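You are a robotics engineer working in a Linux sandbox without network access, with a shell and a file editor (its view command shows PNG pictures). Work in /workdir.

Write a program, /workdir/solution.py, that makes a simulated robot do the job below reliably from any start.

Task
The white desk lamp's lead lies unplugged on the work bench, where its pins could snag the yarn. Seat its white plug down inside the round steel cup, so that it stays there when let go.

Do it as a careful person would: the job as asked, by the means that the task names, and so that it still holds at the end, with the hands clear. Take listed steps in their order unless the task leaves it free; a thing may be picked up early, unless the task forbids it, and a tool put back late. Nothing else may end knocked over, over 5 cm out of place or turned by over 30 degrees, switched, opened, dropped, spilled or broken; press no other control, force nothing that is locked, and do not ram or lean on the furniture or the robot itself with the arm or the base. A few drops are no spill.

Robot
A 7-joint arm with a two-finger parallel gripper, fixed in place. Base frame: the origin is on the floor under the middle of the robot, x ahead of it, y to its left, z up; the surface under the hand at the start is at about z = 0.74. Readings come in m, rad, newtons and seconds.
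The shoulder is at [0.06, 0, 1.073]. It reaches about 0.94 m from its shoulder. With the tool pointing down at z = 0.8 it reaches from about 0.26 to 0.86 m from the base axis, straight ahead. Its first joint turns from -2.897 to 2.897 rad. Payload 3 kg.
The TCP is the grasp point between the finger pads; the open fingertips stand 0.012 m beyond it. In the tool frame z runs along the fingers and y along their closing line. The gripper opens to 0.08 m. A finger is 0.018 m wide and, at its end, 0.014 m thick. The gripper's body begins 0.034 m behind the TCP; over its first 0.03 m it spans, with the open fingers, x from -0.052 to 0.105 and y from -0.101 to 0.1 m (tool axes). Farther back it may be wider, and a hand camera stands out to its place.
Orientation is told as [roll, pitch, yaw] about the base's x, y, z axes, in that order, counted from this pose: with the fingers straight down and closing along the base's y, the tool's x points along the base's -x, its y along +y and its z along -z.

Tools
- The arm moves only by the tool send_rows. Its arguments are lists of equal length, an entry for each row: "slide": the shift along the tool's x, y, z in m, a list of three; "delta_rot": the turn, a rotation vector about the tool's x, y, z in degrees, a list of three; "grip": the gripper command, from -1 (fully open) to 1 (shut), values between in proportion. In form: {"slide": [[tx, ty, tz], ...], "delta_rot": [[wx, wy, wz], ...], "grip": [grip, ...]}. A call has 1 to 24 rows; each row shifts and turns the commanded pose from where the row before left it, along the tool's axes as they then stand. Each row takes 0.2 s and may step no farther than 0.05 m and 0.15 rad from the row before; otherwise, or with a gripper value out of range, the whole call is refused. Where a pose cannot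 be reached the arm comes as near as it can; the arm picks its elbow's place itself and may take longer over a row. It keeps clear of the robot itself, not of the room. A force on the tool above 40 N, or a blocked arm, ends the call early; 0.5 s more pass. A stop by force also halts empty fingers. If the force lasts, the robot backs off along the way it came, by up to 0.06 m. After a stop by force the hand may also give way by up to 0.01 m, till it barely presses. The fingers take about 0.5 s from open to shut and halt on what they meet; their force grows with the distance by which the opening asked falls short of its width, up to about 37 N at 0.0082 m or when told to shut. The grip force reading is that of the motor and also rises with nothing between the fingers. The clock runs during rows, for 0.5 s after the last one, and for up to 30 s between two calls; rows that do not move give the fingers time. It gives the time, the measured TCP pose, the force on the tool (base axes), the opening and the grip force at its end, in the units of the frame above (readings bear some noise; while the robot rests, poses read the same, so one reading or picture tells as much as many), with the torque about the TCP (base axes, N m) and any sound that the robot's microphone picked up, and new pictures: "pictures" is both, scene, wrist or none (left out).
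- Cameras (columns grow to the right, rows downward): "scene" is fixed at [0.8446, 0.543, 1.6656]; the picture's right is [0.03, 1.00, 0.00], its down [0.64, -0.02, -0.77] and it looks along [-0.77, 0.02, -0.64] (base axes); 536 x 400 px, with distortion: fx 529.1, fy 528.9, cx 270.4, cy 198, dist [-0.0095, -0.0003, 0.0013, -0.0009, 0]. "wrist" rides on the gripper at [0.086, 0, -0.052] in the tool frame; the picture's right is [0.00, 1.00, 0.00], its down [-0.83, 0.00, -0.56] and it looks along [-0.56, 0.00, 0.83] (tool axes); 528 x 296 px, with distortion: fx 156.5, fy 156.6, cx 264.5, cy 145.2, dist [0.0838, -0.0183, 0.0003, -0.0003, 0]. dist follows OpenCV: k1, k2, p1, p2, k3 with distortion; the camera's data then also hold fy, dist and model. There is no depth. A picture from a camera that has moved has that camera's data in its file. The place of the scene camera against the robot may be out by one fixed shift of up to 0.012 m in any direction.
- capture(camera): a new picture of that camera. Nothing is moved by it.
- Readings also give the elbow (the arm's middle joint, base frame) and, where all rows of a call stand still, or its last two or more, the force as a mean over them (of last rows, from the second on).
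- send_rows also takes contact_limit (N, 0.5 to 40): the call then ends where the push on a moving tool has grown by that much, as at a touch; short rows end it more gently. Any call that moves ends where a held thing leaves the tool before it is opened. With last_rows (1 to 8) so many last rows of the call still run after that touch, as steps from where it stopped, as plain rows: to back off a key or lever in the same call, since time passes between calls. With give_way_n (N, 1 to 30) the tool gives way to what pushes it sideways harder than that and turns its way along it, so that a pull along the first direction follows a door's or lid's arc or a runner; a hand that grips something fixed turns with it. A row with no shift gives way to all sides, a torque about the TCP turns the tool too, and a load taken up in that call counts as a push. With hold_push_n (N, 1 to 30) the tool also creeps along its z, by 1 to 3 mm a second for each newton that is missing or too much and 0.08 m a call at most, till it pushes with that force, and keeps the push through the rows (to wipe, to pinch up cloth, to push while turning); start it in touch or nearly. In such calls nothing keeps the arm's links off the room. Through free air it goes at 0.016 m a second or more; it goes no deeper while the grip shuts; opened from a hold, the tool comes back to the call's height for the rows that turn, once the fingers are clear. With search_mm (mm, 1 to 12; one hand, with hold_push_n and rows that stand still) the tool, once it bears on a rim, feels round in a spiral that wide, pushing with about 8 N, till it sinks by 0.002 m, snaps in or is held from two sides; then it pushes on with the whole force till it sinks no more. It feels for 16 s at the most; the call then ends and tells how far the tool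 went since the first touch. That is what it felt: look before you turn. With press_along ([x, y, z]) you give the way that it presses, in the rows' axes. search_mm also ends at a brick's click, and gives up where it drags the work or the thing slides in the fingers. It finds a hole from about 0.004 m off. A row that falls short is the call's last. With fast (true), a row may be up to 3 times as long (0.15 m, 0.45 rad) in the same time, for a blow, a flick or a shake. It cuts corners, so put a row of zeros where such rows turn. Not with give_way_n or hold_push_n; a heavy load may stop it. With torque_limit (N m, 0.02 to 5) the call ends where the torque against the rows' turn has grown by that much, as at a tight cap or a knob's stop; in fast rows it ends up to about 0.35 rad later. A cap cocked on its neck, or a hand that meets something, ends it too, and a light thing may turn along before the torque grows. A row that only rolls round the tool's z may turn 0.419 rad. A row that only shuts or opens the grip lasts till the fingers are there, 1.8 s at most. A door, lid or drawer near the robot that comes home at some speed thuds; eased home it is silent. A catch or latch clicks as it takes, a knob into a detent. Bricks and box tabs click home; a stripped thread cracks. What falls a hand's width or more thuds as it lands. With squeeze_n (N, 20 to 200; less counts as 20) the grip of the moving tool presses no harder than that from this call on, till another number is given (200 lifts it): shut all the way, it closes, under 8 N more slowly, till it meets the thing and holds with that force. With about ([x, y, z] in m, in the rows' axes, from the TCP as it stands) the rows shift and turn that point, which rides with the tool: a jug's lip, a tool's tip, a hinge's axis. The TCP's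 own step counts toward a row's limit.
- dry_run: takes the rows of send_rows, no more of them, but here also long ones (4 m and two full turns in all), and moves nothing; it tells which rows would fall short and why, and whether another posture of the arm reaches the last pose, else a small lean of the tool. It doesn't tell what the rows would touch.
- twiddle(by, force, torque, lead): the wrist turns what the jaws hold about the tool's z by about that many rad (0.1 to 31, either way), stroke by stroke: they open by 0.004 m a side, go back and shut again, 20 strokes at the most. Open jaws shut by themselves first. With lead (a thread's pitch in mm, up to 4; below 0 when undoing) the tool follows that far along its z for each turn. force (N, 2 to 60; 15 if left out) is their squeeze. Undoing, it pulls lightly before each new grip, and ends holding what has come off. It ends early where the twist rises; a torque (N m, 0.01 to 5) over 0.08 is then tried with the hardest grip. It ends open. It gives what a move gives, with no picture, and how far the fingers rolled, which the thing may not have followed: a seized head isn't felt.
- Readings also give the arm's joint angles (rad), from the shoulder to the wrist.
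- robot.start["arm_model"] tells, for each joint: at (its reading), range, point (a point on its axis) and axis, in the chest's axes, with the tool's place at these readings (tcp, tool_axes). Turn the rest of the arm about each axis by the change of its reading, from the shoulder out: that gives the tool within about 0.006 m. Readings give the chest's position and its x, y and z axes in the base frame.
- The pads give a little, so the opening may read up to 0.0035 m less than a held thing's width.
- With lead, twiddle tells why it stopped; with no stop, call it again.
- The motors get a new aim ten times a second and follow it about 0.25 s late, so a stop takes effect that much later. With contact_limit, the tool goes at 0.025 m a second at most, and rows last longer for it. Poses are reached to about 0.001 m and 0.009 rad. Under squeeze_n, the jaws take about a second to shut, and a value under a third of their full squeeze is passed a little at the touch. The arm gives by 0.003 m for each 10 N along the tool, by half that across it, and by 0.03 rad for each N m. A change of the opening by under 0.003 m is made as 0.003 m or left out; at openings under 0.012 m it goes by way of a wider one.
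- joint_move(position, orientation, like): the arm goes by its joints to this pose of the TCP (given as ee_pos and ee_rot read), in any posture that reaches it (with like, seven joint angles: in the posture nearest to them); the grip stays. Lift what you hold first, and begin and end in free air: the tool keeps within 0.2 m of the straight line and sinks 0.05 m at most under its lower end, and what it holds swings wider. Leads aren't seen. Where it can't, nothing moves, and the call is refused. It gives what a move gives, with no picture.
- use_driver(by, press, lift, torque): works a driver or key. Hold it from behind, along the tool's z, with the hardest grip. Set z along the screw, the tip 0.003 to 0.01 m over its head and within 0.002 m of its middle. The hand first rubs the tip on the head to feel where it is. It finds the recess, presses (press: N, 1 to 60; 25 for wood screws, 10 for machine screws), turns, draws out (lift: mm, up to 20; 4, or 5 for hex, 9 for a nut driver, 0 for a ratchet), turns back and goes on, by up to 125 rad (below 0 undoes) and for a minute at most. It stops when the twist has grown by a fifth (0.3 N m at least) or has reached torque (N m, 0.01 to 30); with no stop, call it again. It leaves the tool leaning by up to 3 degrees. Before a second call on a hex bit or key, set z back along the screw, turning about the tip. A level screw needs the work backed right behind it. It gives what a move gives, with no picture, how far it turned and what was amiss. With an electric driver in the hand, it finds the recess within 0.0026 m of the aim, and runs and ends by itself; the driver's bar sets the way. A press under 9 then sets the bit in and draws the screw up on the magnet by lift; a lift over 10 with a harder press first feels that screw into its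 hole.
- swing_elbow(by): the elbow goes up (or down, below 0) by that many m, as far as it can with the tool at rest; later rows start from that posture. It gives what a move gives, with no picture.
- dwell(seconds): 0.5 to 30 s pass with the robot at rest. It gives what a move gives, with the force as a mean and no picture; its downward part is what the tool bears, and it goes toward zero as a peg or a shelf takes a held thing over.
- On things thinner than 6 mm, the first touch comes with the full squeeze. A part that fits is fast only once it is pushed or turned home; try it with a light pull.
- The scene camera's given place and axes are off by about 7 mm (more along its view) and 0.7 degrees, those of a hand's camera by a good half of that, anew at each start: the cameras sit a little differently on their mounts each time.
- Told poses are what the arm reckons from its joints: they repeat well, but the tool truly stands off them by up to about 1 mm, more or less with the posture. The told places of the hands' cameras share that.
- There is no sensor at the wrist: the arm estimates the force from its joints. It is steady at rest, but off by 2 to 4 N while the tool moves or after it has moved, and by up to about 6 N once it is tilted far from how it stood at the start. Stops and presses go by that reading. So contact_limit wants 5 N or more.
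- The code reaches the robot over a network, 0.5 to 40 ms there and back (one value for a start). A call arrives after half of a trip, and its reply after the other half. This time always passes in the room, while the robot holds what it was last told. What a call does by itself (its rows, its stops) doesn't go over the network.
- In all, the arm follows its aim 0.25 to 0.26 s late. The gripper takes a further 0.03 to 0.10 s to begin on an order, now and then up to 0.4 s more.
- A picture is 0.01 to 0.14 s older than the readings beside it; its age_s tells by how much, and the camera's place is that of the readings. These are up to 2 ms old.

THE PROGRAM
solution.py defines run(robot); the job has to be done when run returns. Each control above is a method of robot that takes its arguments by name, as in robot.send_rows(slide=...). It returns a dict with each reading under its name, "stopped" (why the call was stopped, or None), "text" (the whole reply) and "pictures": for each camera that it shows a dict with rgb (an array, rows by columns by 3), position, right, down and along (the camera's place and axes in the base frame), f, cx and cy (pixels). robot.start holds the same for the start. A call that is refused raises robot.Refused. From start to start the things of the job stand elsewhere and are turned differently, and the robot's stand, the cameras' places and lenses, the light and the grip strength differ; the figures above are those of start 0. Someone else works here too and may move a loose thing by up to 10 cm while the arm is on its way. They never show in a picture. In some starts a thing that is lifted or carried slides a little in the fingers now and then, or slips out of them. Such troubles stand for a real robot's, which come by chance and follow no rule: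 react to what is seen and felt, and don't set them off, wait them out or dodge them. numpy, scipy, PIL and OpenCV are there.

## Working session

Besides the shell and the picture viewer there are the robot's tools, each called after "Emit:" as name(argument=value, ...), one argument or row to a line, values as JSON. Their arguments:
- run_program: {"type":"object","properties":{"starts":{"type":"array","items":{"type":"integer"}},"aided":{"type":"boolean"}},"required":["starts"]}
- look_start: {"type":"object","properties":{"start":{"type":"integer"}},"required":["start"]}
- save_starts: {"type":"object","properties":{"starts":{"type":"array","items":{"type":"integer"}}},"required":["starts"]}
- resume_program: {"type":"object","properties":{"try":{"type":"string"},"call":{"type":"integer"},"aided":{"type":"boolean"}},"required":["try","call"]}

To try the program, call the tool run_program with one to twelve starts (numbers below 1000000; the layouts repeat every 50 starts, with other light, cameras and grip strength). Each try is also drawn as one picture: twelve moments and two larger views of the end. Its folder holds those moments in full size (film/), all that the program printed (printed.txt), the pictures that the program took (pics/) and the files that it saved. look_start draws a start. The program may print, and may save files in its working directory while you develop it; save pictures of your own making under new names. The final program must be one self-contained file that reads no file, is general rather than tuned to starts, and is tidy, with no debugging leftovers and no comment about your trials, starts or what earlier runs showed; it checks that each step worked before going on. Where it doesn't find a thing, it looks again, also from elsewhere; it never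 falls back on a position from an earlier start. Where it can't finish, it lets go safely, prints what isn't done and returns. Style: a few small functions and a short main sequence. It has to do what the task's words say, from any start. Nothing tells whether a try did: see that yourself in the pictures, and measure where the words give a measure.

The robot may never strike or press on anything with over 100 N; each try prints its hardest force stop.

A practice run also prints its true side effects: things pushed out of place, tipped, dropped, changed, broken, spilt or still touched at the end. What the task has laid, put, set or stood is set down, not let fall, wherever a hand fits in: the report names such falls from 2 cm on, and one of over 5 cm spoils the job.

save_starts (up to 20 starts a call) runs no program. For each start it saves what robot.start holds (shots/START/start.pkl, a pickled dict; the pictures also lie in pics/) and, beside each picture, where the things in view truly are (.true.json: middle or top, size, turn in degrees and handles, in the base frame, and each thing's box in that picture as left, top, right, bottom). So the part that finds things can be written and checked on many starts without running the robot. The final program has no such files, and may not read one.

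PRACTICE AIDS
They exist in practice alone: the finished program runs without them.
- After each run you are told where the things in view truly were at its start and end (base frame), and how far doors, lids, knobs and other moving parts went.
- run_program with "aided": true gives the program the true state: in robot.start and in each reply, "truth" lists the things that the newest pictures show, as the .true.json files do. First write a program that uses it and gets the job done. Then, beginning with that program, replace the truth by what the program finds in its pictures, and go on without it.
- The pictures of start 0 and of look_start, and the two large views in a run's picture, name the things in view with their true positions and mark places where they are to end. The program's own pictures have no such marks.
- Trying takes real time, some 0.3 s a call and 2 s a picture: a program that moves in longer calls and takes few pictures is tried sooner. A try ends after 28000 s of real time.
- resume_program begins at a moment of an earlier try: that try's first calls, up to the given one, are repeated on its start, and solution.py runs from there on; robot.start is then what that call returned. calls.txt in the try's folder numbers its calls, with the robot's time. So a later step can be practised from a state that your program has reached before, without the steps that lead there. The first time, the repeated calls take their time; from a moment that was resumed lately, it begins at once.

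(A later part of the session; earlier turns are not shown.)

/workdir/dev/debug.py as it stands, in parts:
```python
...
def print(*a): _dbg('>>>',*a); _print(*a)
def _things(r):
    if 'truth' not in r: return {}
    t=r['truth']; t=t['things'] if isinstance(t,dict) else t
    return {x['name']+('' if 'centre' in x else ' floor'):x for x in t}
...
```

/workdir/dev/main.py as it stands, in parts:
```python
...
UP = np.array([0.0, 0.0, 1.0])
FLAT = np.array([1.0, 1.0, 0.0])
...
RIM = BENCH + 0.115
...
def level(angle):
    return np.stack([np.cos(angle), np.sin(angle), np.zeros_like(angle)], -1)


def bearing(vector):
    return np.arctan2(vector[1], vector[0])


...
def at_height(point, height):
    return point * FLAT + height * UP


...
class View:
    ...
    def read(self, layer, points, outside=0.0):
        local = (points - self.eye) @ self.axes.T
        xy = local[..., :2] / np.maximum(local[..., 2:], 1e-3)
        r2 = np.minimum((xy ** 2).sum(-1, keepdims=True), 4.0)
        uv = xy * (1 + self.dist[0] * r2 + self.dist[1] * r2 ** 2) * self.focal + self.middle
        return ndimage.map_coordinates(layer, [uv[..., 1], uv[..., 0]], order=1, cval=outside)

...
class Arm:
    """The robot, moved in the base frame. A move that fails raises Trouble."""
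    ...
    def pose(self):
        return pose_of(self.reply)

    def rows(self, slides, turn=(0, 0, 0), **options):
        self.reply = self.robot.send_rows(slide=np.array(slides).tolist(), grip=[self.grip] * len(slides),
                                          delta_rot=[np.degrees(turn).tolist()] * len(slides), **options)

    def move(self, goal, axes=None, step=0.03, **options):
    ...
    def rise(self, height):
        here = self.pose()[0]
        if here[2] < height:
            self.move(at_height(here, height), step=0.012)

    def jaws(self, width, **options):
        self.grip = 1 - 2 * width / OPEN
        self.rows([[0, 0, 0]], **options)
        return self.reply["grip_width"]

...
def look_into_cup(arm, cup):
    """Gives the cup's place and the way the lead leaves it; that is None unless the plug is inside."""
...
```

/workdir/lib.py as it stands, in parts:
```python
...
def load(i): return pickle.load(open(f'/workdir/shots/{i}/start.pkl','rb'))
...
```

View /workdir/tmp/v.png

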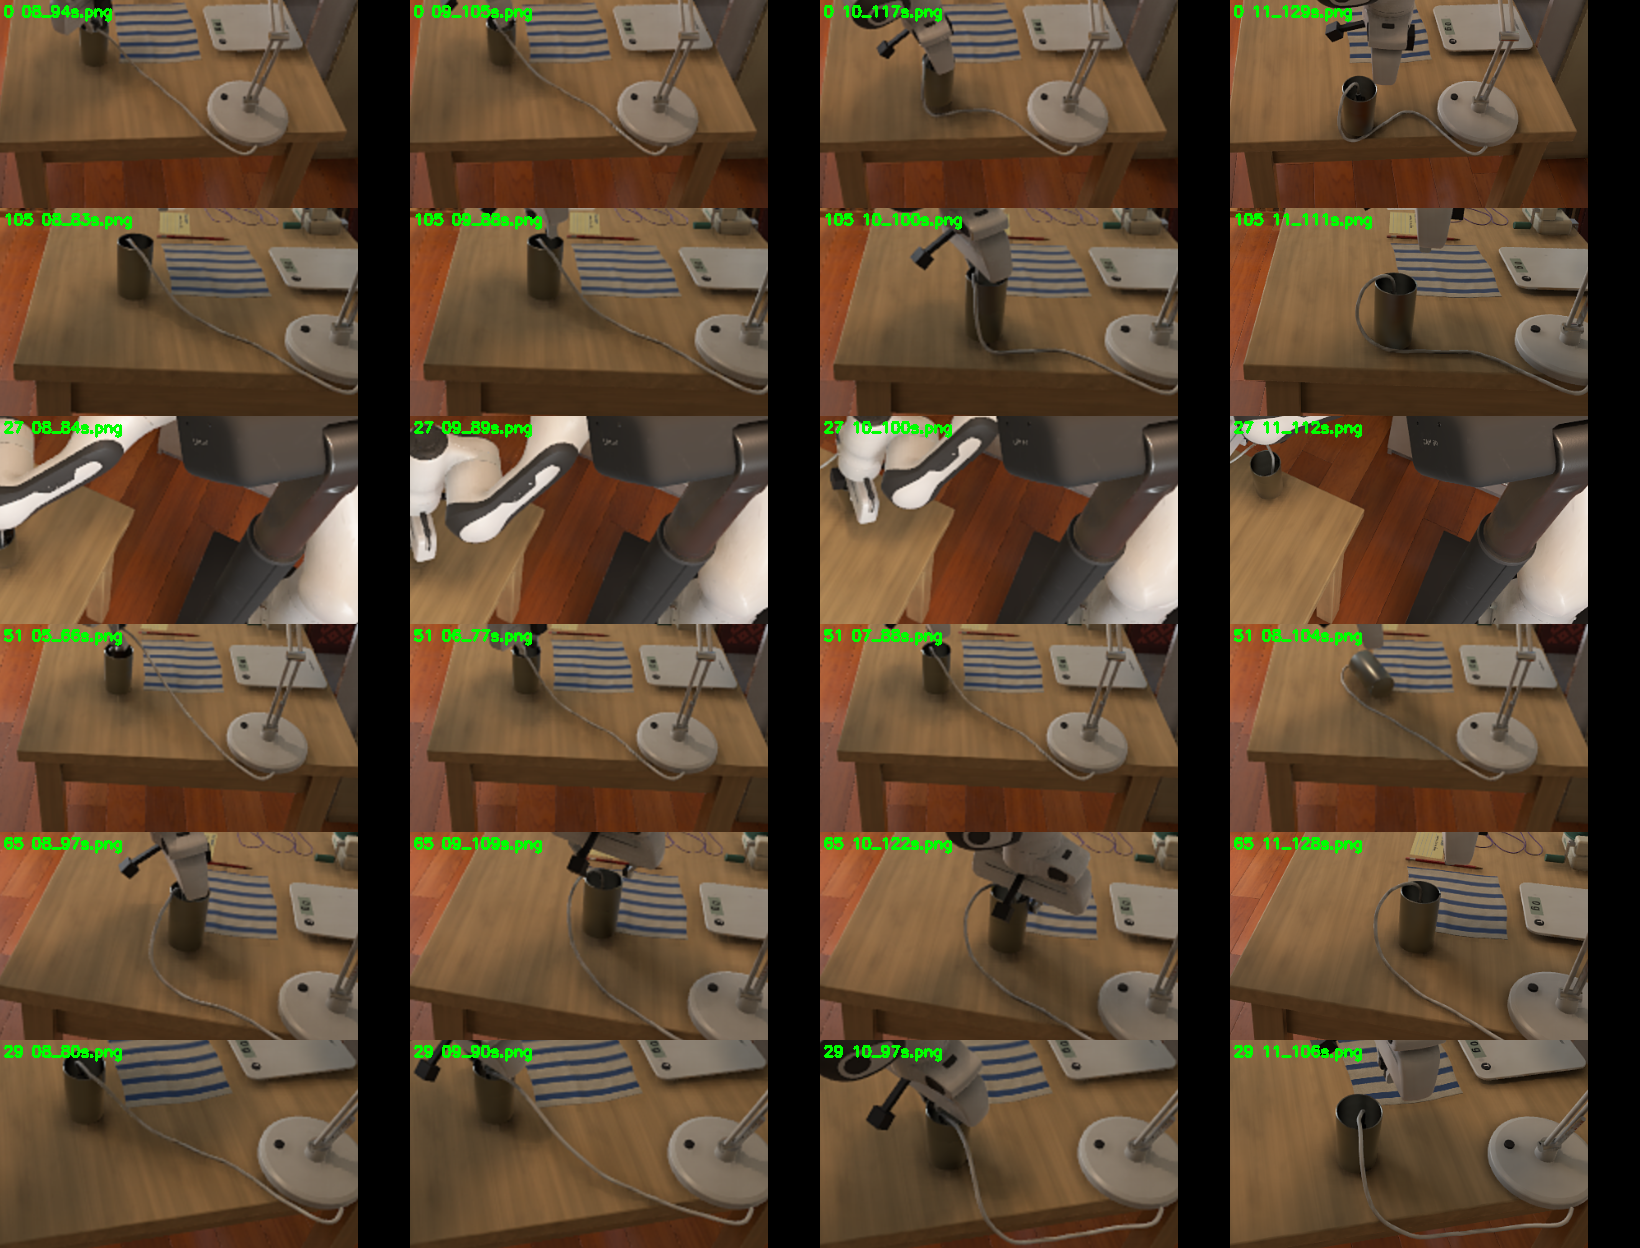

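```bash
cd /workdir; cat tmp/seat.py | head -50; python - <<'EOF'
import pickle
for r in ['030_start27','030_start29','028_start65','026_start4','026_start26','028_start55']:
    L=pickle.load(open(f'/workdir/runs/{r}/log.pkl','rb'))
    print(r)
    for i,e in enumerate(L):
        T=e['truth']
        if 'desk lamp plug' in T and e['tag'] in('look_into_cup','shift_cup','look_at_cup') and T['desk lamp plug']['centre'][2]>0.765 or (e['tag']=='lower_plug' and L[i+1]['tag']!='lower_plug'):
            p=T.get('desk lamp plug'); print('   ',i,e['tag'],e['ee_pos'],p and {k:v for k,v in p.items() if k!='name'},T.get('steel cup',{}).get('centre'))
EOF
grep -n -B3 -A3 '63.0 s' runs/030_start0/calls.txt; sed -n 1,40p runs/030_start0/dbg.txt | grep -A6 look_at_plug
```

```text
import sys,glob,pickle,os; sys.path[:0]=['/workdir/dev','/workdir','/workdir/tmp']
import numpy as np
from main import *
def lead_exit(view, cup):
    _, white = view.wood_and_white(cup)
    ways = rings(1.0, 72)
    across_rim = view.read(white, cup + rings(MOUTH + np.array([-0.006, 0.0, 0.006]), 72)).reshape(3, -1) > 0.5
    crossing = ndimage.maximum_filter1d(across_rim, 11, mode="wrap").all(0)
    filled = view.read(white, cup + rings([0.008, 0.016, 0.024])).mean()
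    return crossing.sum(), np.linalg.norm(ways[crossing].mean(0)) if crossing.any() else 0, filled, np.degrees(bearing(ways[crossing].sum(0)))
for f in sorted(glob.glob('/workdir/runs/0[12]*/log.pkl')):
    for i,e in enumerate(pickle.load(open(f,'rb'))):
        if e.get('tag') in('check','check_seated') and 'steel cup' in e['truth']:
            v=View(e['pictures']['wrist'],pose_of(e)[1]@e.get('mount',np.zeros(3)))
            c=find_cup(v,at_height(np.array(e['truth']['steel cup']['centre']),RIM),0.1)
            print(f[14:-8],i,np.round(lead_exit(v,c),2) if c is not None else None)
030_start27
    16 lower_plug [-0.0849, 0.6127, 0.9119] {'centre': [-0.1, 0.605, 0.842], 'size': [0.036, 0.04, 0.043], 'yaw': 66.0, 'tilt': 81, 'foot_top_z': [0.814, 0.87]} [-0.106, 0.609, 0.798]
    17 look_into_cup [-0.1153, 0.6457, 0.9401] {'centre': [-0.1, 0.606, 0.792], 'size': [0.036, 0.04, 0.043], 'yaw': 56.0, 'tilt': 86, 'foot_top_z': [0.765, 0.819]} [-0.106, 0.608, 0.798]
    18 look_at_cup [-0.0983, 0.5771, 0.9643] {'centre': [-0.1, 0.606, 0.792], 'size': [0.036, 0.04, 0.043], 'yaw': 56.0, 'tilt': 86, 'foot_top_z': [0.765, 0.819]} [-0.106, 0.608, 0.798]
    19 shift_cup [-0.0957, 0.5982, 0.9002] {'centre': [-0.1, 0.606, 0.792], 'size': [0.036, 0.04, 0.043], 'yaw': 56.0, 'tilt': 86, 'foot_top_z': [0.765, 0.819]} [-0.106, 0.608, 0.798]
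    20 shift_cup [0.0501, 0.6022, 0.8468] {'centre': [0.078, 0.624, 0.77], 'size': [0.036, 0.04, 0.043], 'yaw': 60.0, 'tilt': 88, 'foot_top_z': [0.743, 0.796]} [0.071, 0.627, 0.798]
    21 look_at_cup [0.0721, 0.5955, 0.9656] {'centre': [0.078, 0.623, 0.773], 'size': [0.036, 0.04, 0.043], 'yaw': 50.0, 'tilt': 82, 'foot_top_z': [0.744, 0.802]} [0.073, 0.628, 0.798]
    22 look_into_cup [0.076, 0.666, 0.9391] {'centre': [0.078, 0.623, 0.773], 'size': [0.036, 0.04, 0.043], 'yaw': 50.0, 'tilt': 82, 'foot_top_z': [0.744, 0.802]} [0.073, 0.628, 0.798]
030_start29
    16 lower_plug [-0.0721, 0.564, 0.9111] {'centre': [-0.087, 0.555, 0.841], 'size': [0.036, 0.04, 0.043], 'yaw': 66.0, 'tilt': 81, 'foot_top_z': [0.813, 0.869]} [-0.094, 0.56, 0.798]
    17 look_into_cup [-0.1039, 0.5977, 0.94] {'centre': [-0.091, 0.55, 0.793], 'size': [0.036, 0.04, 0.043], 'yaw': 42.0, 'tilt': 86, 'foot_top_z': [0.766, 0.819]} [-0.096, 0.553, 0.798]
    18 look_at_cup [-0.0881, 0.5232, 0.9652] {'centre': [-0.091, 0.55, 0.793], 'size': [0.036, 0.04, 0.043], 'yaw': 42.0, 'tilt': 86, 'foot_top_z': [0.766, 0.819]} [-0.096, 0.553, 0.798]
    19 shift_cup [-0.0874, 0.5413, 0.9001] {'centre': [-0.091, 0.55, 0.793], 'size': [0.036, 0.04, 0.043], 'yaw': 42.0, 'tilt': 86, 'foot_top_z': [0.766, 0.819]} [-0.096, 0.553, 0.798]
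    20 shift_cup [-0.0171, 0.5859, 0.8461] {'centre': [0.014, 0.601, 0.77], 'size': [0.036, 0.04, 0.043], 'yaw': 35.0, 'tilt': 88, 'foot_top_z': [0.744, 0.796]} [0.009, 0.605, 0.798]
    21 look_at_cup [0.0135, 0.5754, 0.9655] {'centre': [0.012, 0.601, 0.775], 'size': [0.036, 0.04, 0.043], 'yaw': -3.0, 'tilt': 93, 'foot_top_z': [0.749, 0.802]} [0.012, 0.604, 0.798]
    22 look_into_cup [0.0104, 0.6416, 0.9402] {'centre': [0.012, 0.601, 0.775], 'size': [0.036, 0.04, 0.043], 'yaw': -3.0, 'tilt': 93, 'foot_top_z': [0.749, 0.802]} [0.012, 0.604, 0.798]
028_start65
    14 lower_plug [-0.0031, 0.6158, 0.9093] {'centre': [-0.023, 0.61, 0.839], 'size': [0.036, 0.04, 0.043], 'yaw': 62.0, 'tilt': 78, 'foot_top_z': [0.809, 0.868]} [-0.029, 0.616, 0.798]
    15 look_into_cup [-0.0356, 0.6563, 0.9402] {'centre': [-0.026, 0.605, 0.791], 'size': [0.036, 0.04, 0.043], 'yaw': 37.0, 'tilt': 85, 'foot_top_z': [0.764, 0.818]} [-0.031, 0.61, 0.798]
    16 look_at_cup [-0.0286, 0.5808, 0.9649] {'centre': [-0.026, 0.605, 0.791], 'size': [0.036, 0.04, 0.043], 'yaw': 37.0, 'tilt': 85, 'foot_top_z': [0.764, 0.818]} [-0.031, 0.61, 0.798]
    17 shift_cup [-0.0226, 0.6037, 0.8997] {'centre': [-0.026, 0.605, 0.791], 'size': [0.036, 0.04, 0.043], 'yaw': 37.0, 'tilt': 85, 'foot_top_z': [0.764, 0.818]} [-0.031, 0.61, 0.798]
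    18 look_at_cup [0.0034, 0.6763, 0.965] {'centre': [0.0, 0.698, 0.783], 'size': [0.036, 0.04, 0.043], 'yaw': -13.0, 'tilt': 88, 'foot_top_z': [0.756, 0.81]} [0.001, 0.705, 0.798]
    19 look_into_cup [-0.0027, 0.7455, 0.9397] {'centre': [0.0, 0.698, 0.783], 'size': [0.036, 0.04, 0.043], 'yaw': -13.0, 'tilt': 88, 'foot_top_z': [0.756, 0.81]} [0.001, 0.705, 0.798]
026_start4
    10 lower_plug [0.0996, 0.5599, 0.9118] {'centre': [0.081, 0.549, 0.841], 'size': [0.036, 0.04, 0.043], 'yaw': 78.0, 'tilt': 77, 'foot_top_z': [0.811, 0.871]} [0.074, 0.552, 0.798]
    11 look_into_cup [0.0755, 0.5921, 0.9399] {'centre': [0.081, 0.551, 0.792], 'size': [0.036, 0.04, 0.043], 'yaw': 73.0, 'tilt': 79, 'foot_top_z': [0.762, 0.821]} [0.074, 0.552, 0.798]
026_start26
    10 lower_plug [0.0934, 0.4575, 0.9109] {'centre': [0.073, 0.448, 0.84], 'size': [0.036, 0.04, 0.043], 'yaw': 75.0, 'tilt': 75, 'foot_top_z': [0.81, 0.87]} [0.065, 0.451, 0.798]
    11 look_into_cup [0.0659, 0.4929, 0.9397] {'centre': [0.072, 0.45, 0.794], 'size': [0.036, 0.04, 0.043], 'yaw': 71.0, 'tilt': 75, 'foot_top_z': [0.764, 0.824]} [0.065, 0.451, 0.798]
028_start55
    15 lower_plug [0.1136, 0.5751, 0.9113] {'centre': [0.103, 0.562, 0.84], 'size': [0.036, 0.04, 0.043], 'yaw': 85.0, 'tilt': 81, 'foot_top_z': [0.812, 0.868]} [0.096, 0.565, 0.798]
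    16 look_into_cup [0.0971, 0.6051, 0.9396] {'centre': [0.102, 0.564, 0.792], 'size': [0.036, 0.04, 0.043], 'yaw': 77.0, 'tilt': 84, 'foot_top_z': [0.765, 0.82]} [0.096, 0.564, 0.798]
    17 look_at_cup [0.0942, 0.5354, 0.9648] {'centre': [0.102, 0.564, 0.792], 'size': [0.036, 0.04, 0.043], 'yaw': 77.0, 'tilt': 84, 'foot_top_z': [0.765, 0.82]} [0.096, 0.564, 0.798]
    18 shift_cup [0.0841, 0.5616, 0.9007] {'centre': [0.102, 0.564, 0.792], 'size': [0.036, 0.04, 0.043], 'yaw': 77.0, 'tilt': 84, 'foot_top_z': [0.765, 0.82]} [0.096, 0.564, 0.798]
    19 look_at_cup [0.1122, 0.6291, 0.9656] {'centre': [0.118, 0.651, 0.799], 'size': [0.036, 0.04, 0.043], 'yaw': -42.0, 'tilt': 73, 'foot_top_z': [0.772, 0.826]} [0.118, 0.659, 0.798]
    20 look_into_cup [0.1211, 0.6984, 0.9396] {'centre': [0.118, 0.651, 0.799], 'size': [0.036, 0.04, 0.043], 'yaw': -42.0, 'tilt': 73, 'foot_top_z': [0.772, 0.826]} [0.118, 0.659, 0.798]
40-40 58.2 s send_rows
41-41 59.5 s send_rows
42-42 60.8 s send_rows
43:43 63.0 s send_rows
44-44 63.7 s send_rows
45-45 64.8 s send_rows
46-46 65.5 s send_rows
#9 look_at_plug t=55.1 tcp [0.1353, 0.6037, 0.9556] plug [0.109, 0.737, 0.761] 15 cup [-0.06   0.566  0.798] 0
     find_plug err mm [0.6 2.9 5. ]
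     find_cup None
    ! touch_down pick_up t 63.0 [0.144, 0.6897, 0.7545] F [2.0, -1.6, 0.1] w 0.0236 stopped in row 9: the force on the tool passed its limit at 40 N (the  
#10 aim_plug t=76.6 tcp [-0.0494, 0.5769, 0.981] plug [-0.064, 0.567, 0.909] 83 cup [-0.06   0.566  0.798] 0
     find_hanging_plug err mm [-6.1  7.1 -3.4]
     find_cup err mm [-0.7  1.5]
```

```bash
cd /workdir; python - <<'EOF'
import pickle
for r in ['016_start0','016_start6']:
    L=pickle.load(open(f'/workdir/runs/{r}/log.pkl','rb'))
    for e in L:
        p=e['truth'].get('desk lamp plug')
        if p: print(r,e['tag'],e['ee_pos'],p['centre'],p['tilt'],p['yaw'])
EOF
for s in 4 26 13; do grep lower_plug runs/026_start$s/dbg.txt | tail -1 | cut -c1-60;  t=$(grep lower_plug runs/026_start$s/dbg.txt | tail -1 | sed 's/.*t=\([0-9.]*\) .*/\1/'); grep " $t s" runs/026_start$s/calls.txt; done
cat > dev/exp7.py <<'EOF'

def run(robot):
    arm=Arm(robot); arm.grip=1.0
    ims=[]
    def show(t):
        arm.rows([[0,0,0]],pictures='both'); r=arm.reply; T=_things(r)
        _print(t,r['ee_pos'],r['wrist_force'],r['grip_width'],[(k[-4:],T[k].get('centre',T[k].get('top')),T[k].get('tilt'),T[k].get('yaw')) for k in T if k in('steel cup','desk lamp plug')])
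        w=r['pictures']['wrist']['rgb'][...,::-1]; w=cv2.resize(w[50:,130:400],None,fx=1.5,fy=1.5); w=np.uint8(255*(w/255)**0.6).copy(); cv2.putText(w,t,(3,16),0,.55,(0,255,0),2); ims.append(w); return T
    try:
        show('begin'); here=arm.pose()[0]
        for z in (0.89,0.875,0.868,0.861,0.854,0.847,0.84):
            arm.move(at_height(here,z),step=0.004); show('z%.3f'%z)
        arm.jaws(0.014); show('open')
        arm.rise(RIM+0.03); show('up')
        cup=here*FLAT+RIM*UP; cup,_=look_into_cup(arm,cup); show('end')
    finally:
        while len(ims)%4: ims.append(ims[0]*0)
        cv2.imwrite('seq.png',np.vstack([np.hstack(ims[i:i+4]) for i in range(0,len(ims),4)]))
EOF
cat dev/main.py dev/debug.py dev/exp7.py > solution.py
```

```text
016_start0 start [-0.1996, 0.3591, 1.1497] [0.11, 0.739, 0.761] 4 1.0
016_start0 survey [0.1008, 0.4178, 1.1194] [0.11, 0.739, 0.761] 4 1.0
016_start0 plug look [0.0975, 0.54, 1.001] [0.11, 0.739, 0.761] 4 1.0
016_start0 park look [0.137, 0.5864, 0.9706] [0.11, 0.739, 0.761] 4 1.0
016_start0 park near [0.1435, 0.6343, 0.8849] [0.11, 0.739, 0.761] 4 1.0
016_start0 park moved [0.086, 0.5242, 0.8444] [0.11, 0.734, 0.761] 15 2.0
016_start0 park after [0.0775, 0.4645, 0.97] [0.11, 0.734, 0.761] 15 2.0
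016_start0 hover [0.1447, 0.6076, 0.9537] [0.11, 0.734, 0.761] 15 2.0
016_start0 near [0.1453, 0.6878, 0.8052] [0.11, 0.734, 0.761] 15 2.0
016_start0 pinched [0.1467, 0.6881, 0.7555] [0.11, 0.739, 0.761] 15 0.0
016_start0 lifted [0.1146, 0.598, 0.9938] [0.096, 0.593, 0.922] 80 52.0
016_start0 hang [0.0879, 0.5437, 0.9898] [0.087, 0.526, 0.917] 87 103.0
016_start0 z0.970 [0.0933, 0.5409, 0.9704] [0.088, 0.524, 0.898] 83 99.0
016_start0 z0.955 [0.0936, 0.5411, 0.9552] [0.085, 0.524, 0.883] 81 98.0
016_start0 z0.940 [0.0933, 0.5414, 0.9395] [0.085, 0.525, 0.867] 81 98.0
016_start0 z0.925 [0.0934, 0.5404, 0.9254] [0.09, 0.521, 0.853] 85 101.0
016_start0 z0.910 [0.0932, 0.5403, 0.9096] [0.087, 0.522, 0.837] 83 99.0
016_start0 z0.875 [0.0927, 0.5407, 0.8748] [0.088, 0.523, 0.802] 84 99.0
016_start0 check [0.0918, 0.5738, 0.934] [0.092, 0.527, 0.79] 90 99.0
016_start0 back look [0.0838, 0.4646, 0.9695] [0.092, 0.527, 0.79] 90 99.0
016_start0 back near [0.0849, 0.5139, 0.8843] [0.092, 0.527, 0.79] 90 99.0
016_start0 back after [0.1427, 0.5851, 0.9703] [0.15, 0.649, 0.796] 75 118.0
016_start6 start [0.1523, 0.519, 1.0719] [0.632, 0.477, 0.761] 15 -43.0
016_start6 survey [0.315, 0.3338, 1.1197] [0.632, 0.477, 0.761] 15 -43.0
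016_start6 plug look [0.4786, 0.3492, 1.0021] [0.632, 0.477, 0.761] 15 -43.0
016_start6 hover [0.5657, 0.3581, 0.9537] [0.632, 0.477, 0.761] 15 -43.0
016_start6 near [0.6227, 0.4141, 0.8055] [0.632, 0.477, 0.761] 15 -43.0
016_start6 pinched [0.6225, 0.4162, 0.755] [0.633, 0.478, 0.761] 15 -43.0
016_start6 lifted [0.5379, 0.3721, 0.9949] [0.523, 0.382, 0.924] 79 9.0
016_start6 hang [0.3032, 0.5654, 0.9899] [0.287, 0.563, 0.918] 86 24.0
016_start6 z0.970 [0.2989, 0.561, 0.971] [0.283, 0.564, 0.899] 82 21.0
016_start6 z0.955 [0.2996, 0.5592, 0.9547] [0.284, 0.564, 0.883] 81 19.0
016_start6 z0.940 [0.2998, 0.5595, 0.9396] [0.284, 0.564, 0.868] 81 19.0
016_start6 z0.925 [0.2996, 0.5609, 0.9252] [0.286, 0.578, 0.857] 71 11.0
016_start6 z0.910 [0.3001, 0.5602, 0.91] [0.284, 0.562, 0.838] 83 20.0
016_start6 z0.875 [0.2995, 0.5598, 0.8752] [0.283, 0.562, 0.803] 83 20.0
016_start6 check [0.3321, 0.5685, 0.9346] [0.287, 0.559, 0.787] 90 15.0
#10 lower_plug t=44.1 tcp [0.0996, 0.5599, 0.9118] plug [0.0
33 44.1 s send_rows
#10 lower_plug t=46.8 tcp [0.0934, 0.4575, 0.9109] plug [0.0
33 46.8 s send_rows
#11 lower_plug t=45.2 tcp [0.0634, 0.5854, 0.9102] plug [0.0
35 45.2 s send_rows
```

Emit:
resume_program(
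  try="026_start4",
  call=33,
  aided=true,
)

```text
start 4: the program crashed; ended at 52 s after 8 calls; force stops 0; side effects: steel cup is still touched; bench lamp cord is still touched; picture: runs/031_start4/film.png
truly, at the start (base frame, m): desk lamp plug middle [0.11, 0.784, 0.761], turned 2.0 degrees; steel cup middle [0.074, 0.552, 0.798], turned -1.0 degrees
truly, at the end (base frame, m): desk lamp plug middle [0.081, 0.552, 0.798], turned 77.0 degrees; steel cup middle [0.075, 0.553, 0.798], turned -1.0 degrees; desk lamp cord middle [0.135, 0.733, 0.783]; woven sample middle [-0.148, 0.777, 0.741], its own corners [[-0.256, 0.671, 0.742], [-0.039, 0.676, 0.741], [-0.043, 0.876, 0.741], [-0.26, 0.871, 0.741]], 100% lying open; desk lamp switch middle [0.104, 0.907, 0.762], slid to -0.0 (shut 0.0, open 0.002); desk lamp middle [0.032, 0.954, 0.968], turned -91.0 degrees; yarn scale tare button middle [-0.085, 0.934, 0.759], slid to -0.0 (shut 0.0, open 0.002)
truly, parts that move: yarn scale tare button slides from 0 (shut) to 2 (open) mm: -0 at the start, -0 to -0 on the way, -0 at the end; desk lamp switch slides from 0 (shut) to 2 (open) mm: -0 at the start, -0 to -0 on the way, -0 at the end
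begin [0.0998, 0.56, 0.912] [1.7, -1.3, 0.1] 0.005 [('plug', [0.081, 0.549, 0.841], 77, 78.0), (' cup', [0.074, 0.552, 0.798], 0, -1.0)]
z0.890 [0.0995, 0.5598, 0.8896] [1.2, -0.3, 1.5] 0.005 [('plug', [0.08, 0.549, 0.819], 76, 77.0), (' cup', [0.074, 0.552, 0.798], 0, -1.0)]
z0.875 [0.1002, 0.5602, 0.8753] [1.2, -1.1, 1.2] 0.005 [('plug', [0.08, 0.551, 0.805], 75, 77.0), (' cup', [0.074, 0.552, 0.798], 0, -1.0)]
z0.868 [0.1, 0.56, 0.8687] [0.8, -0.8, 3.8] 0.005 [('plug', [0.08, 0.55, 0.798], 75, 76.0), (' cup', [0.074, 0.552, 0.798], 0, -1.0)]
Traceback (most recent call last):
  File "solution.py", line 663, in run
    arm.move(at_height(here,z),step=0.004); show('z%.3f'%z)
    ~~~~~~~~^^^^^^^^^^^^^^^^^^^^^^^^^^^^^^
  File "solution.py", line 290, in move
    raise Trouble("the arm does not reach its goal")
<run_path>.Trouble: the arm does not reach its goal
```

```bash
cd /workdir; python - <<'EOF'
s=open('dev/exp7.py').read()
s=s.replace("""        show('begin'); here=arm.pose()[0]
        for z in (0.89,0.875,0.868,0.861,0.854,0.847,0.84):
            arm.move(at_height(here,z),step=0.004); show('z%.3f'%z)
""","""        T=show('begin'); here=arm.pose()[0]; cup=np.array(T['steel cup']['centre'])
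        for z,k in ((0.89,0.3),(0.875,0.8),(0.868,1),(0.861,1),(0.854,1),(0.847,1),(0.84,1),(0.833,1)):
            arm.move(at_height(here+(cup-here)*k,z),step=0.004); show('z%.3f'%z)
""").replace("cup=here*FLAT+RIM*UP","cup=cup*FLAT+RIM*UP")
open('dev/exp7.py','w').write(s)
EOF
cat dev/main.py dev/debug.py dev/exp7.py > solution.py
```

```text
(no output)
```

Emit:
resume_program(
  try="026_start4",
  call=33,
  aided=true,
)

```text
start 4: the program crashed; ended at 51 s after 6 calls; force stops 0; side effects: bench lamp cord is still touched; picture: runs/032_start4/film.png
truly, at the start (base frame, m): desk lamp plug middle [0.11, 0.784, 0.761], turned 2.0 degrees; steel cup middle [0.074, 0.552, 0.798], turned -1.0 degrees
truly, at the end (base frame, m): desk lamp plug middle [0.067, 0.544, 0.804], turned 81.0 degrees; steel cup middle [0.066, 0.547, 0.801], turned -1.0 degrees; desk lamp cord middle [0.13, 0.728, 0.788]; woven sample middle [-0.148, 0.777, 0.741], its own corners [[-0.256, 0.671, 0.742], [-0.039, 0.676, 0.741], [-0.043, 0.876, 0.741], [-0.26, 0.871, 0.741]], 100% lying open; desk lamp switch middle [0.104, 0.907, 0.762], slid to -0.0 (shut 0.0, open 0.002); desk lamp middle [0.032, 0.954, 0.968], turned -91.0 degrees; yarn scale tare button middle [-0.085, 0.934, 0.759], slid to -0.0 (shut 0.0, open 0.002); pencil middle [-0.285, 0.75, 0.744], turned 88.0 degrees
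truly, parts that move: desk lamp switch slides from 0 (shut) to 2 (open) mm: -0 at the start, -0 to -0 on the way, -0 at the end; yarn scale tare button slides from 0 (shut) to 2 (open) mm: -0 at the start, -0 to -0 on the way, -0 at the end
begin [0.0998, 0.56, 0.912] [1.7, -1.3, 0.1] 0.005 [('plug', [0.081, 0.549, 0.841], 77, 78.0), (' cup', [0.074, 0.552, 0.798], 0, -1.0)]
z0.890 [0.0916, 0.5577, 0.8897] [1.1, 0.0, 1.0] 0.005 [('plug', [0.076, 0.55, 0.819], 79, 77.0), (' cup', [0.074, 0.552, 0.798], 0, -1.0)]
z0.875 [0.0798, 0.554, 0.8758] [1.8, -0.8, 1.3] 0.005 [('plug', [0.068, 0.545, 0.805], 83, 80.0), (' cup', [0.068, 0.548, 0.801], 7, -1.0)]
Traceback (most recent call last):
  File "solution.py", line 663, in run
    arm.move(at_height(here+(cup-here)*k,z),step=0.004); show('z%.3f'%z)
    ~~~~~~~~^^^^^^^^^^^^^^^^^^^^^^^^^^^^^^^^^^^^^^^^^^^
  File "solution.py", line 290, in move
    raise Trouble("the arm does not reach its goal")
<run_path>.Trouble: the arm does not reach its goal
```

```bash
cd /workdir; cat > dev/exp8.py <<'EOF'

_pic=put_into_cup
def put_into_cup(arm,cup,lamp):
    return _pic(arm,cup,cup+0.3*level(bearing(lamp-cup)+0.6))
EOF
cat dev/main.py dev/debug.py dev/exp8.py > solution.py; python -c "import solution"
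cat > tmp/ends.py <<'EOF'
import sys,cv2,glob,pickle,numpy as np
ims=[]
for d in sorted(sum([glob.glob(f'/workdir/runs/{p}_start*') for p in sys.argv[1:]],[])):
    L=pickle.load(open(d+'/log.pkl','rb')); out=[];last=None
    for i,e in enumerate(L):
        if 'steel cup' in e['truth']:
            c=e['truth']['steel cup']; cur=(c['yaw'],c['tilt'])
            if cur!=last: out.append((e['tag'][:9],*cur))
            last=cur
    print(d[14:],out)
    idx=[i for i,e in enumerate(L) if e['tag']=='look_at_cup']
    for i in idx[-2:]:
        im=L[i]['pictures']['wrist']['rgb'][:230,130:400,::-1].copy(); im=cv2.resize(im,None,fx=1.4,fy=1.4); cv2.putText(im,d[14:]+' #%d'%i,(3,16),0,.5,(0,255,0),2); ims.append(im)
while len(ims)%4: ims.append(ims[0]*0)
cv2.imwrite('/workdir/tmp/v.png',np.vstack([np.hstack(ims[i:i+4]) for i in range(0,len(ims),4)]))
EOF
```

```text
(no output)
```

Emit:
run_program(
  starts=[0,105,27,51,65,29,52,55],
  aided=true,
)

```text
start 0: the program ran to its end; ended at 258 s after 146 calls; force stops 0; side effects: none; picture: runs/033_start0/film.png
truly, at the start (base frame, m): desk lamp plug middle [0.11, 0.739, 0.761], turned 1.0 degrees; steel cup top [0.145, 0.645, 0.744], turned -174.0 degrees
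truly, at the end (base frame, m): desk lamp plug middle [0.107, 0.681, 0.76], turned -5.0 degrees; steel cup middle [0.146, 0.644, 0.798], turned -173.0 degrees; desk lamp cord middle [0.196, 0.76, 0.698]; desk lamp middle [0.025, 0.888, 0.968], turned -76.0 degrees; desk lamp switch middle [0.106, 0.861, 0.762], slid to -0.0 (shut 0.0, open 0.002); woven sample middle [-0.148, 0.727, 0.741], its own corners [[-0.256, 0.621, 0.742], [-0.039, 0.626, 0.741], [-0.043, 0.826, 0.741], [-0.26, 0.821, 0.741]], 100% lying open; yarn scale tare button middle [-0.085, 0.884, 0.759], slid to -0.0 (shut 0.0, open 0.002)
truly, parts that move: yarn scale tare button slides from 0 (shut) to 2 (open) mm: -0 at the start, -0 to -0 on the way, -0 at the end; desk lamp switch slides from 0 (shut) to 2 (open) mm: -0 at the start, -0 to -0 on the way, -0 at the end; tool drawer slides from 0 (shut) to 300 (open) mm: 0 at the start, 0 to 0 on the way, 0 at the end
Trouble: the arm does not reach its goal
Trouble: the plug is not seen from close by
Trouble: the plug is not seen from close by
Trouble: the plug is not seen from close by
Trouble: the plug is not seen from close by
Trouble: the plug is not seen from close by
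Trouble: the plug is not seen from close by
Trouble: the plug is not seen from close by
Not done: the plug is not seen to be in the cup.

start 105: the program ran to its end; ended at 103 s after 76 calls; force stops 0; side effects: none; picture: runs/033_start105/film.png
truly, at the start (base frame, m): desk lamp plug middle [0.11, 0.784, 0.761], turned 2.0 degrees; steel cup top [0.115, 0.661, 0.744], turned 4.0 degrees
truly, at the end (base frame, m): desk lamp plug middle [0.122, 0.666, 0.792], turned 121.0 degrees; steel cup top [0.117, 0.661, 0.744], turned 1.0 degrees; steel cup middle [0.117, 0.661, 0.798], turned 1.0 degrees; desk lamp cord middle [0.122, 0.799, 0.781]; desk lamp middle [0.031, 0.951, 0.968], turned -88.0 degrees; desk lamp switch middle [0.105, 0.906, 0.762], slid to -0.0 (shut 0.0, open 0.002); woven sample middle [-0.148, 0.777, 0.741], its own corners [[-0.256, 0.671, 0.742], [-0.039, 0.676, 0.741], [-0.043, 0.876, 0.741], [-0.26, 0.871, 0.741]], 100% lying open; yarn scale tare button middle [-0.085, 0.934, 0.759], slid to -0.0 (shut 0.0, open 0.002)
truly, parts that move: yarn scale tare button slides from 0 (shut) to 2 (open) mm: -0 at the start, -0 to -0 on the way, -0 at the end; desk lamp switch slides from 0 (shut) to 2 (open) mm: -0 at the start, -0 to -0 on the way, -0 at the end
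The plug is seated in the cup.

start 27: the program ran to its end; ended at 208 s after 122 calls; force stops 0; side effects: steel cup was pushed out of place; picture: runs/033_start27/film.png
truly, at the start (base frame, m): desk lamp plug middle [0.06, 0.784, 0.761], turned 2.0 degrees
truly, at the end (base frame, m): desk lamp plug middle [0.104, 0.734, 0.76], turned -41.0 degrees; steel cup middle [0.073, 0.516, 0.798], turned -38.0 degrees; desk lamp cord middle [0.148, 0.764, 0.726]; desk lamp switch middle [0.052, 0.905, 0.762], slid to -0.0 (shut 0.0, open 0.002); desk lamp middle [-0.023, 0.947, 0.968], turned -86.0 degrees; woven sample middle [-0.198, 0.777, 0.741], its own corners [[-0.306, 0.671, 0.742], [-0.089, 0.676, 0.741], [-0.093, 0.876, 0.741], [-0.31, 0.871, 0.741]], 100% lying open
truly, parts that move: yarn scale tare button slides from 0 (shut) to 2 (open) mm: -0 at the start, -0 to -0 on the way, -0 at the end; desk lamp switch slides from 0 (shut) to 2 (open) mm: -0 at the start, -0 to -0 on the way, -0 at the end
Trouble: the plug is not seen under the fingers
Trouble: the arm does not reach its goal
Trouble: the arm does not reach its goal
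Trouble: the arm does not reach its goal
Trouble: the arm does not reach its goal
Trouble: the arm does not reach its goal
Trouble: the arm does not reach its goal
Trouble: the arm does not reach its goal
Not done: the plug is not seen to be in the cup.
Not done: the cup is not back in its place.

start 51: the program ran to its end; ended at 107 s after 75 calls; force stops 0; side effects: none; picture: runs/033_start51/film.png
truly, at the start (base frame, m): desk lamp plug middle [0.06, 0.834, 0.761], turned 2.0 degrees; steel cup top [-0.007, 0.749, 0.744], turned -178.0 degrees
truly, at the end (base frame, m): desk lamp plug middle [-0.001, 0.75, 0.794], turned 119.0 degrees; steel cup top [-0.006, 0.746, 0.744], turned -179.0 degrees; steel cup middle [-0.006, 0.746, 0.798], turned -179.0 degrees; desk lamp cord middle [0.038, 0.87, 0.78]; desk lamp middle [-0.02, 1.001, 0.968], turned -90.0 degrees; desk lamp switch middle [0.052, 0.954, 0.762], slid to -0.0 (shut 0.0, open 0.002); woven sample middle [-0.198, 0.827, 0.741], its own corners [[-0.306, 0.721, 0.742], [-0.089, 0.726, 0.741], [-0.093, 0.926, 0.741], [-0.31, 0.921, 0.741]], 100% lying open; yarn scale tare button middle [-0.135, 0.984, 0.759], slid to -0.0 (shut 0.0, open 0.002); pencil middle [-0.335, 0.8, 0.744], turned 88.0 degrees; yarn scale middle [-0.19, 1.07, 0.749], turned 0.0 degrees
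truly, parts that move: yarn scale tare button slides from 0 (shut) to 2 (open) mm: -0 at the start, -0 to -0 on the way, -0 at the end; desk lamp switch slides from 0 (shut) to 2 (open) mm: -0 at the start, -0 to -0 on the way, -0 at the end; tool drawer slides from 0 (shut) to 300 (open) mm: 0 at the start, 0 to 0 on the way, 0 at the end
The plug is seated in the cup.

start 65: the program ran to its end; ended at 102 s after 73 calls; force stops 0; side effects: none; picture: runs/033_start65/film.png
truly, at the start (base frame, m): desk lamp plug middle [0.11, 0.784, 0.761], turned 2.0 degrees; steel cup top [0.002, 0.702, 0.744], turned -87.0 degrees
truly, at the end (base frame, m): desk lamp plug middle [0.005, 0.707, 0.794], turned 109.0 degrees; steel cup top [-0.001, 0.704, 0.744], turned -87.0 degrees; steel cup middle [-0.001, 0.704, 0.798], turned -87.0 degrees; desk lamp cord middle [0.069, 0.825, 0.78]; desk lamp middle [0.023, 0.951, 0.968], turned -90.0 degrees; woven sample middle [-0.148, 0.777, 0.741], its own corners [[-0.256, 0.671, 0.742], [-0.039, 0.676, 0.741], [-0.043, 0.876, 0.741], [-0.26, 0.871, 0.741]], 100% lying open; desk lamp switch middle [0.094, 0.904, 0.762], slid to -0.0 (shut 0.0, open 0.002); yarn scale tare button middle [-0.085, 0.934, 0.759], slid to -0.0 (shut 0.0, open 0.002); pencil middle [-0.285, 0.75, 0.744], turned 88.0 degrees; yarn scale middle [-0.14, 1.02, 0.749], turned 0.0 degrees; old warp slip middle [-0.375, 0.715, 0.74], its own corners [[-0.442, 0.683, 0.74], [-0.315, 0.672, 0.74], [-0.308, 0.747, 0.74], [-0.435, 0.758, 0.74]], 100% lying open
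truly, parts that move: yarn scale tare button slides from 0 (shut) to 2 (open) mm: -0 at the start, -0 to -0 on the way, -0 at the end; tool drawer slides from 0 (shut) to 300 (open) mm: 0 at the start, 0 to 0 on the way, 0 at the end; desk lamp switch slides from 0 (shut) to 2 (open) mm: -0 at the start, -0 to -0 on the way, -0 at the end
The plug is seated in the cup.

start 29: the program ran to its end; ended at 105 s after 77 calls; force stops 0; side effects: none; picture: runs/033_start29/film.png
truly, at the start (base frame, m): desk lamp plug middle [0.06, 0.734, 0.761], turned 2.0 degrees; steel cup middle [0.008, 0.605, 0.798], turned 134.0 degrees
truly, at the end (base frame, m): desk lamp plug middle [0.015, 0.608, 0.791], turned 113.0 degrees; steel cup middle [0.009, 0.604, 0.798], turned 133.0 degrees; desk lamp cord middle [0.048, 0.748, 0.781]; desk lamp middle [-0.022, 0.902, 0.968], turned -90.0 degrees; desk lamp switch middle [0.051, 0.855, 0.762], slid to -0.0 (shut 0.0, open 0.002); woven sample middle [-0.198, 0.727, 0.741], its own corners [[-0.306, 0.621, 0.742], [-0.089, 0.626, 0.741], [-0.093, 0.826, 0.741], [-0.31, 0.821, 0.741]], 100% lying open; yarn scale tare button middle [-0.135, 0.884, 0.759], slid to -0.0 (shut 0.0, open 0.002); pencil middle [-0.335, 0.7, 0.744], turned 88.0 degrees; yarn scale middle [-0.19, 0.97, 0.749], turned 0.0 degrees
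truly, parts that move: yarn scale tare button slides from 0 (shut) to 2 (open) mm: -0 at the start, -0 to -0 on the way, -0 at the end; desk lamp switch slides from 0 (shut) to 2 (open) mm: -0 at the start, -0 to -0 on the way, -0 at the end
The plug is seated in the cup.

start 52: the program ran to its end; ended at 327 s after 202 calls; force stops 0; side effects: none; picture: runs/033_start52/film.png
truly, at the start (base frame, m): desk lamp plug middle [0.11, 0.834, 0.761], turned 2.0 degrees; steel cup top [0.148, 0.725, 0.744], turned -165.0 degrees
truly, at the end (base frame, m): desk lamp plug middle [0.107, 0.757, 0.76], turned 5.0 degrees; steel cup middle [0.149, 0.721, 0.798], turned -161.0 degrees; desk lamp cord middle [0.192, 0.841, 0.699]; desk lamp middle [0.021, 0.989, 0.968], turned -81.0 degrees; desk lamp switch middle [0.1, 0.955, 0.762], slid to -0.0 (shut 0.0, open 0.002); woven sample middle [-0.148, 0.827, 0.741], its own corners [[-0.256, 0.721, 0.742], [-0.039, 0.726, 0.741], [-0.043, 0.926, 0.741], [-0.26, 0.921, 0.741]], 100% lying open; yarn scale tare button middle [-0.085, 0.984, 0.759], slid to -0.0 (shut 0.0, open 0.002)
truly, parts that move: yarn scale tare button slides from 0 (shut) to 2 (open) mm: -0 at the start, -0 to -0 on the way, -0 at the end; desk lamp switch slides from 0 (shut) to 2 (open) mm: -0 at the start, -0 to -0 on the way, -0 at the end; tool drawer slides from 0 (shut) to 300 (open) mm: 0 at the start, 0 to 0 on the way, 0 at the end
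Trouble: the arm does not reach its goal
Trouble: the plug is not seen from close by
Trouble: the plug is not seen from close by
Trouble: the plug is not seen from close by
Trouble: the plug is not seen from close by
Trouble: the plug is not seen from close by
Trouble: the plug is not seen
Trouble: the plug is not seen
Not done: the plug is not seen to be in the cup.

start 55: the program ran to its end; ended at 102 s after 76 calls; force stops 0; side effects: none; picture: runs/033_start55/film.png
truly, at the start (base frame, m): desk lamp plug middle [0.11, 0.784, 0.761], turned 2.0 degrees
truly, at the end (base frame, m): desk lamp plug middle [0.117, 0.658, 0.793], turned 128.0 degrees; steel cup middle [0.113, 0.652, 0.798], turned 9.0 degrees; desk lamp cord middle [0.122, 0.797, 0.781]; desk lamp middle [0.036, 0.953, 0.968], turned -88.0 degrees; desk lamp switch middle [0.11, 0.908, 0.762], slid to -0.0 (shut 0.0, open 0.002); woven sample middle [-0.148, 0.777, 0.741], its own corners [[-0.256, 0.671, 0.742], [-0.039, 0.676, 0.741], [-0.043, 0.876, 0.741], [-0.26, 0.871, 0.741]], 100% lying open; yarn scale tare button middle [-0.085, 0.934, 0.759], slid to -0.0 (shut 0.0, open 0.002)
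truly, parts that move: yarn scale tare button slides from 0 (shut) to 2 (open) mm: -0 at the start, -0 to -0 on the way, -0 at the end; desk lamp switch slides from 0 (shut) to 2 (open) mm: -0 at the start, -0 to -0 on the way, -0 at the end
The plug is seated in the cup.
```

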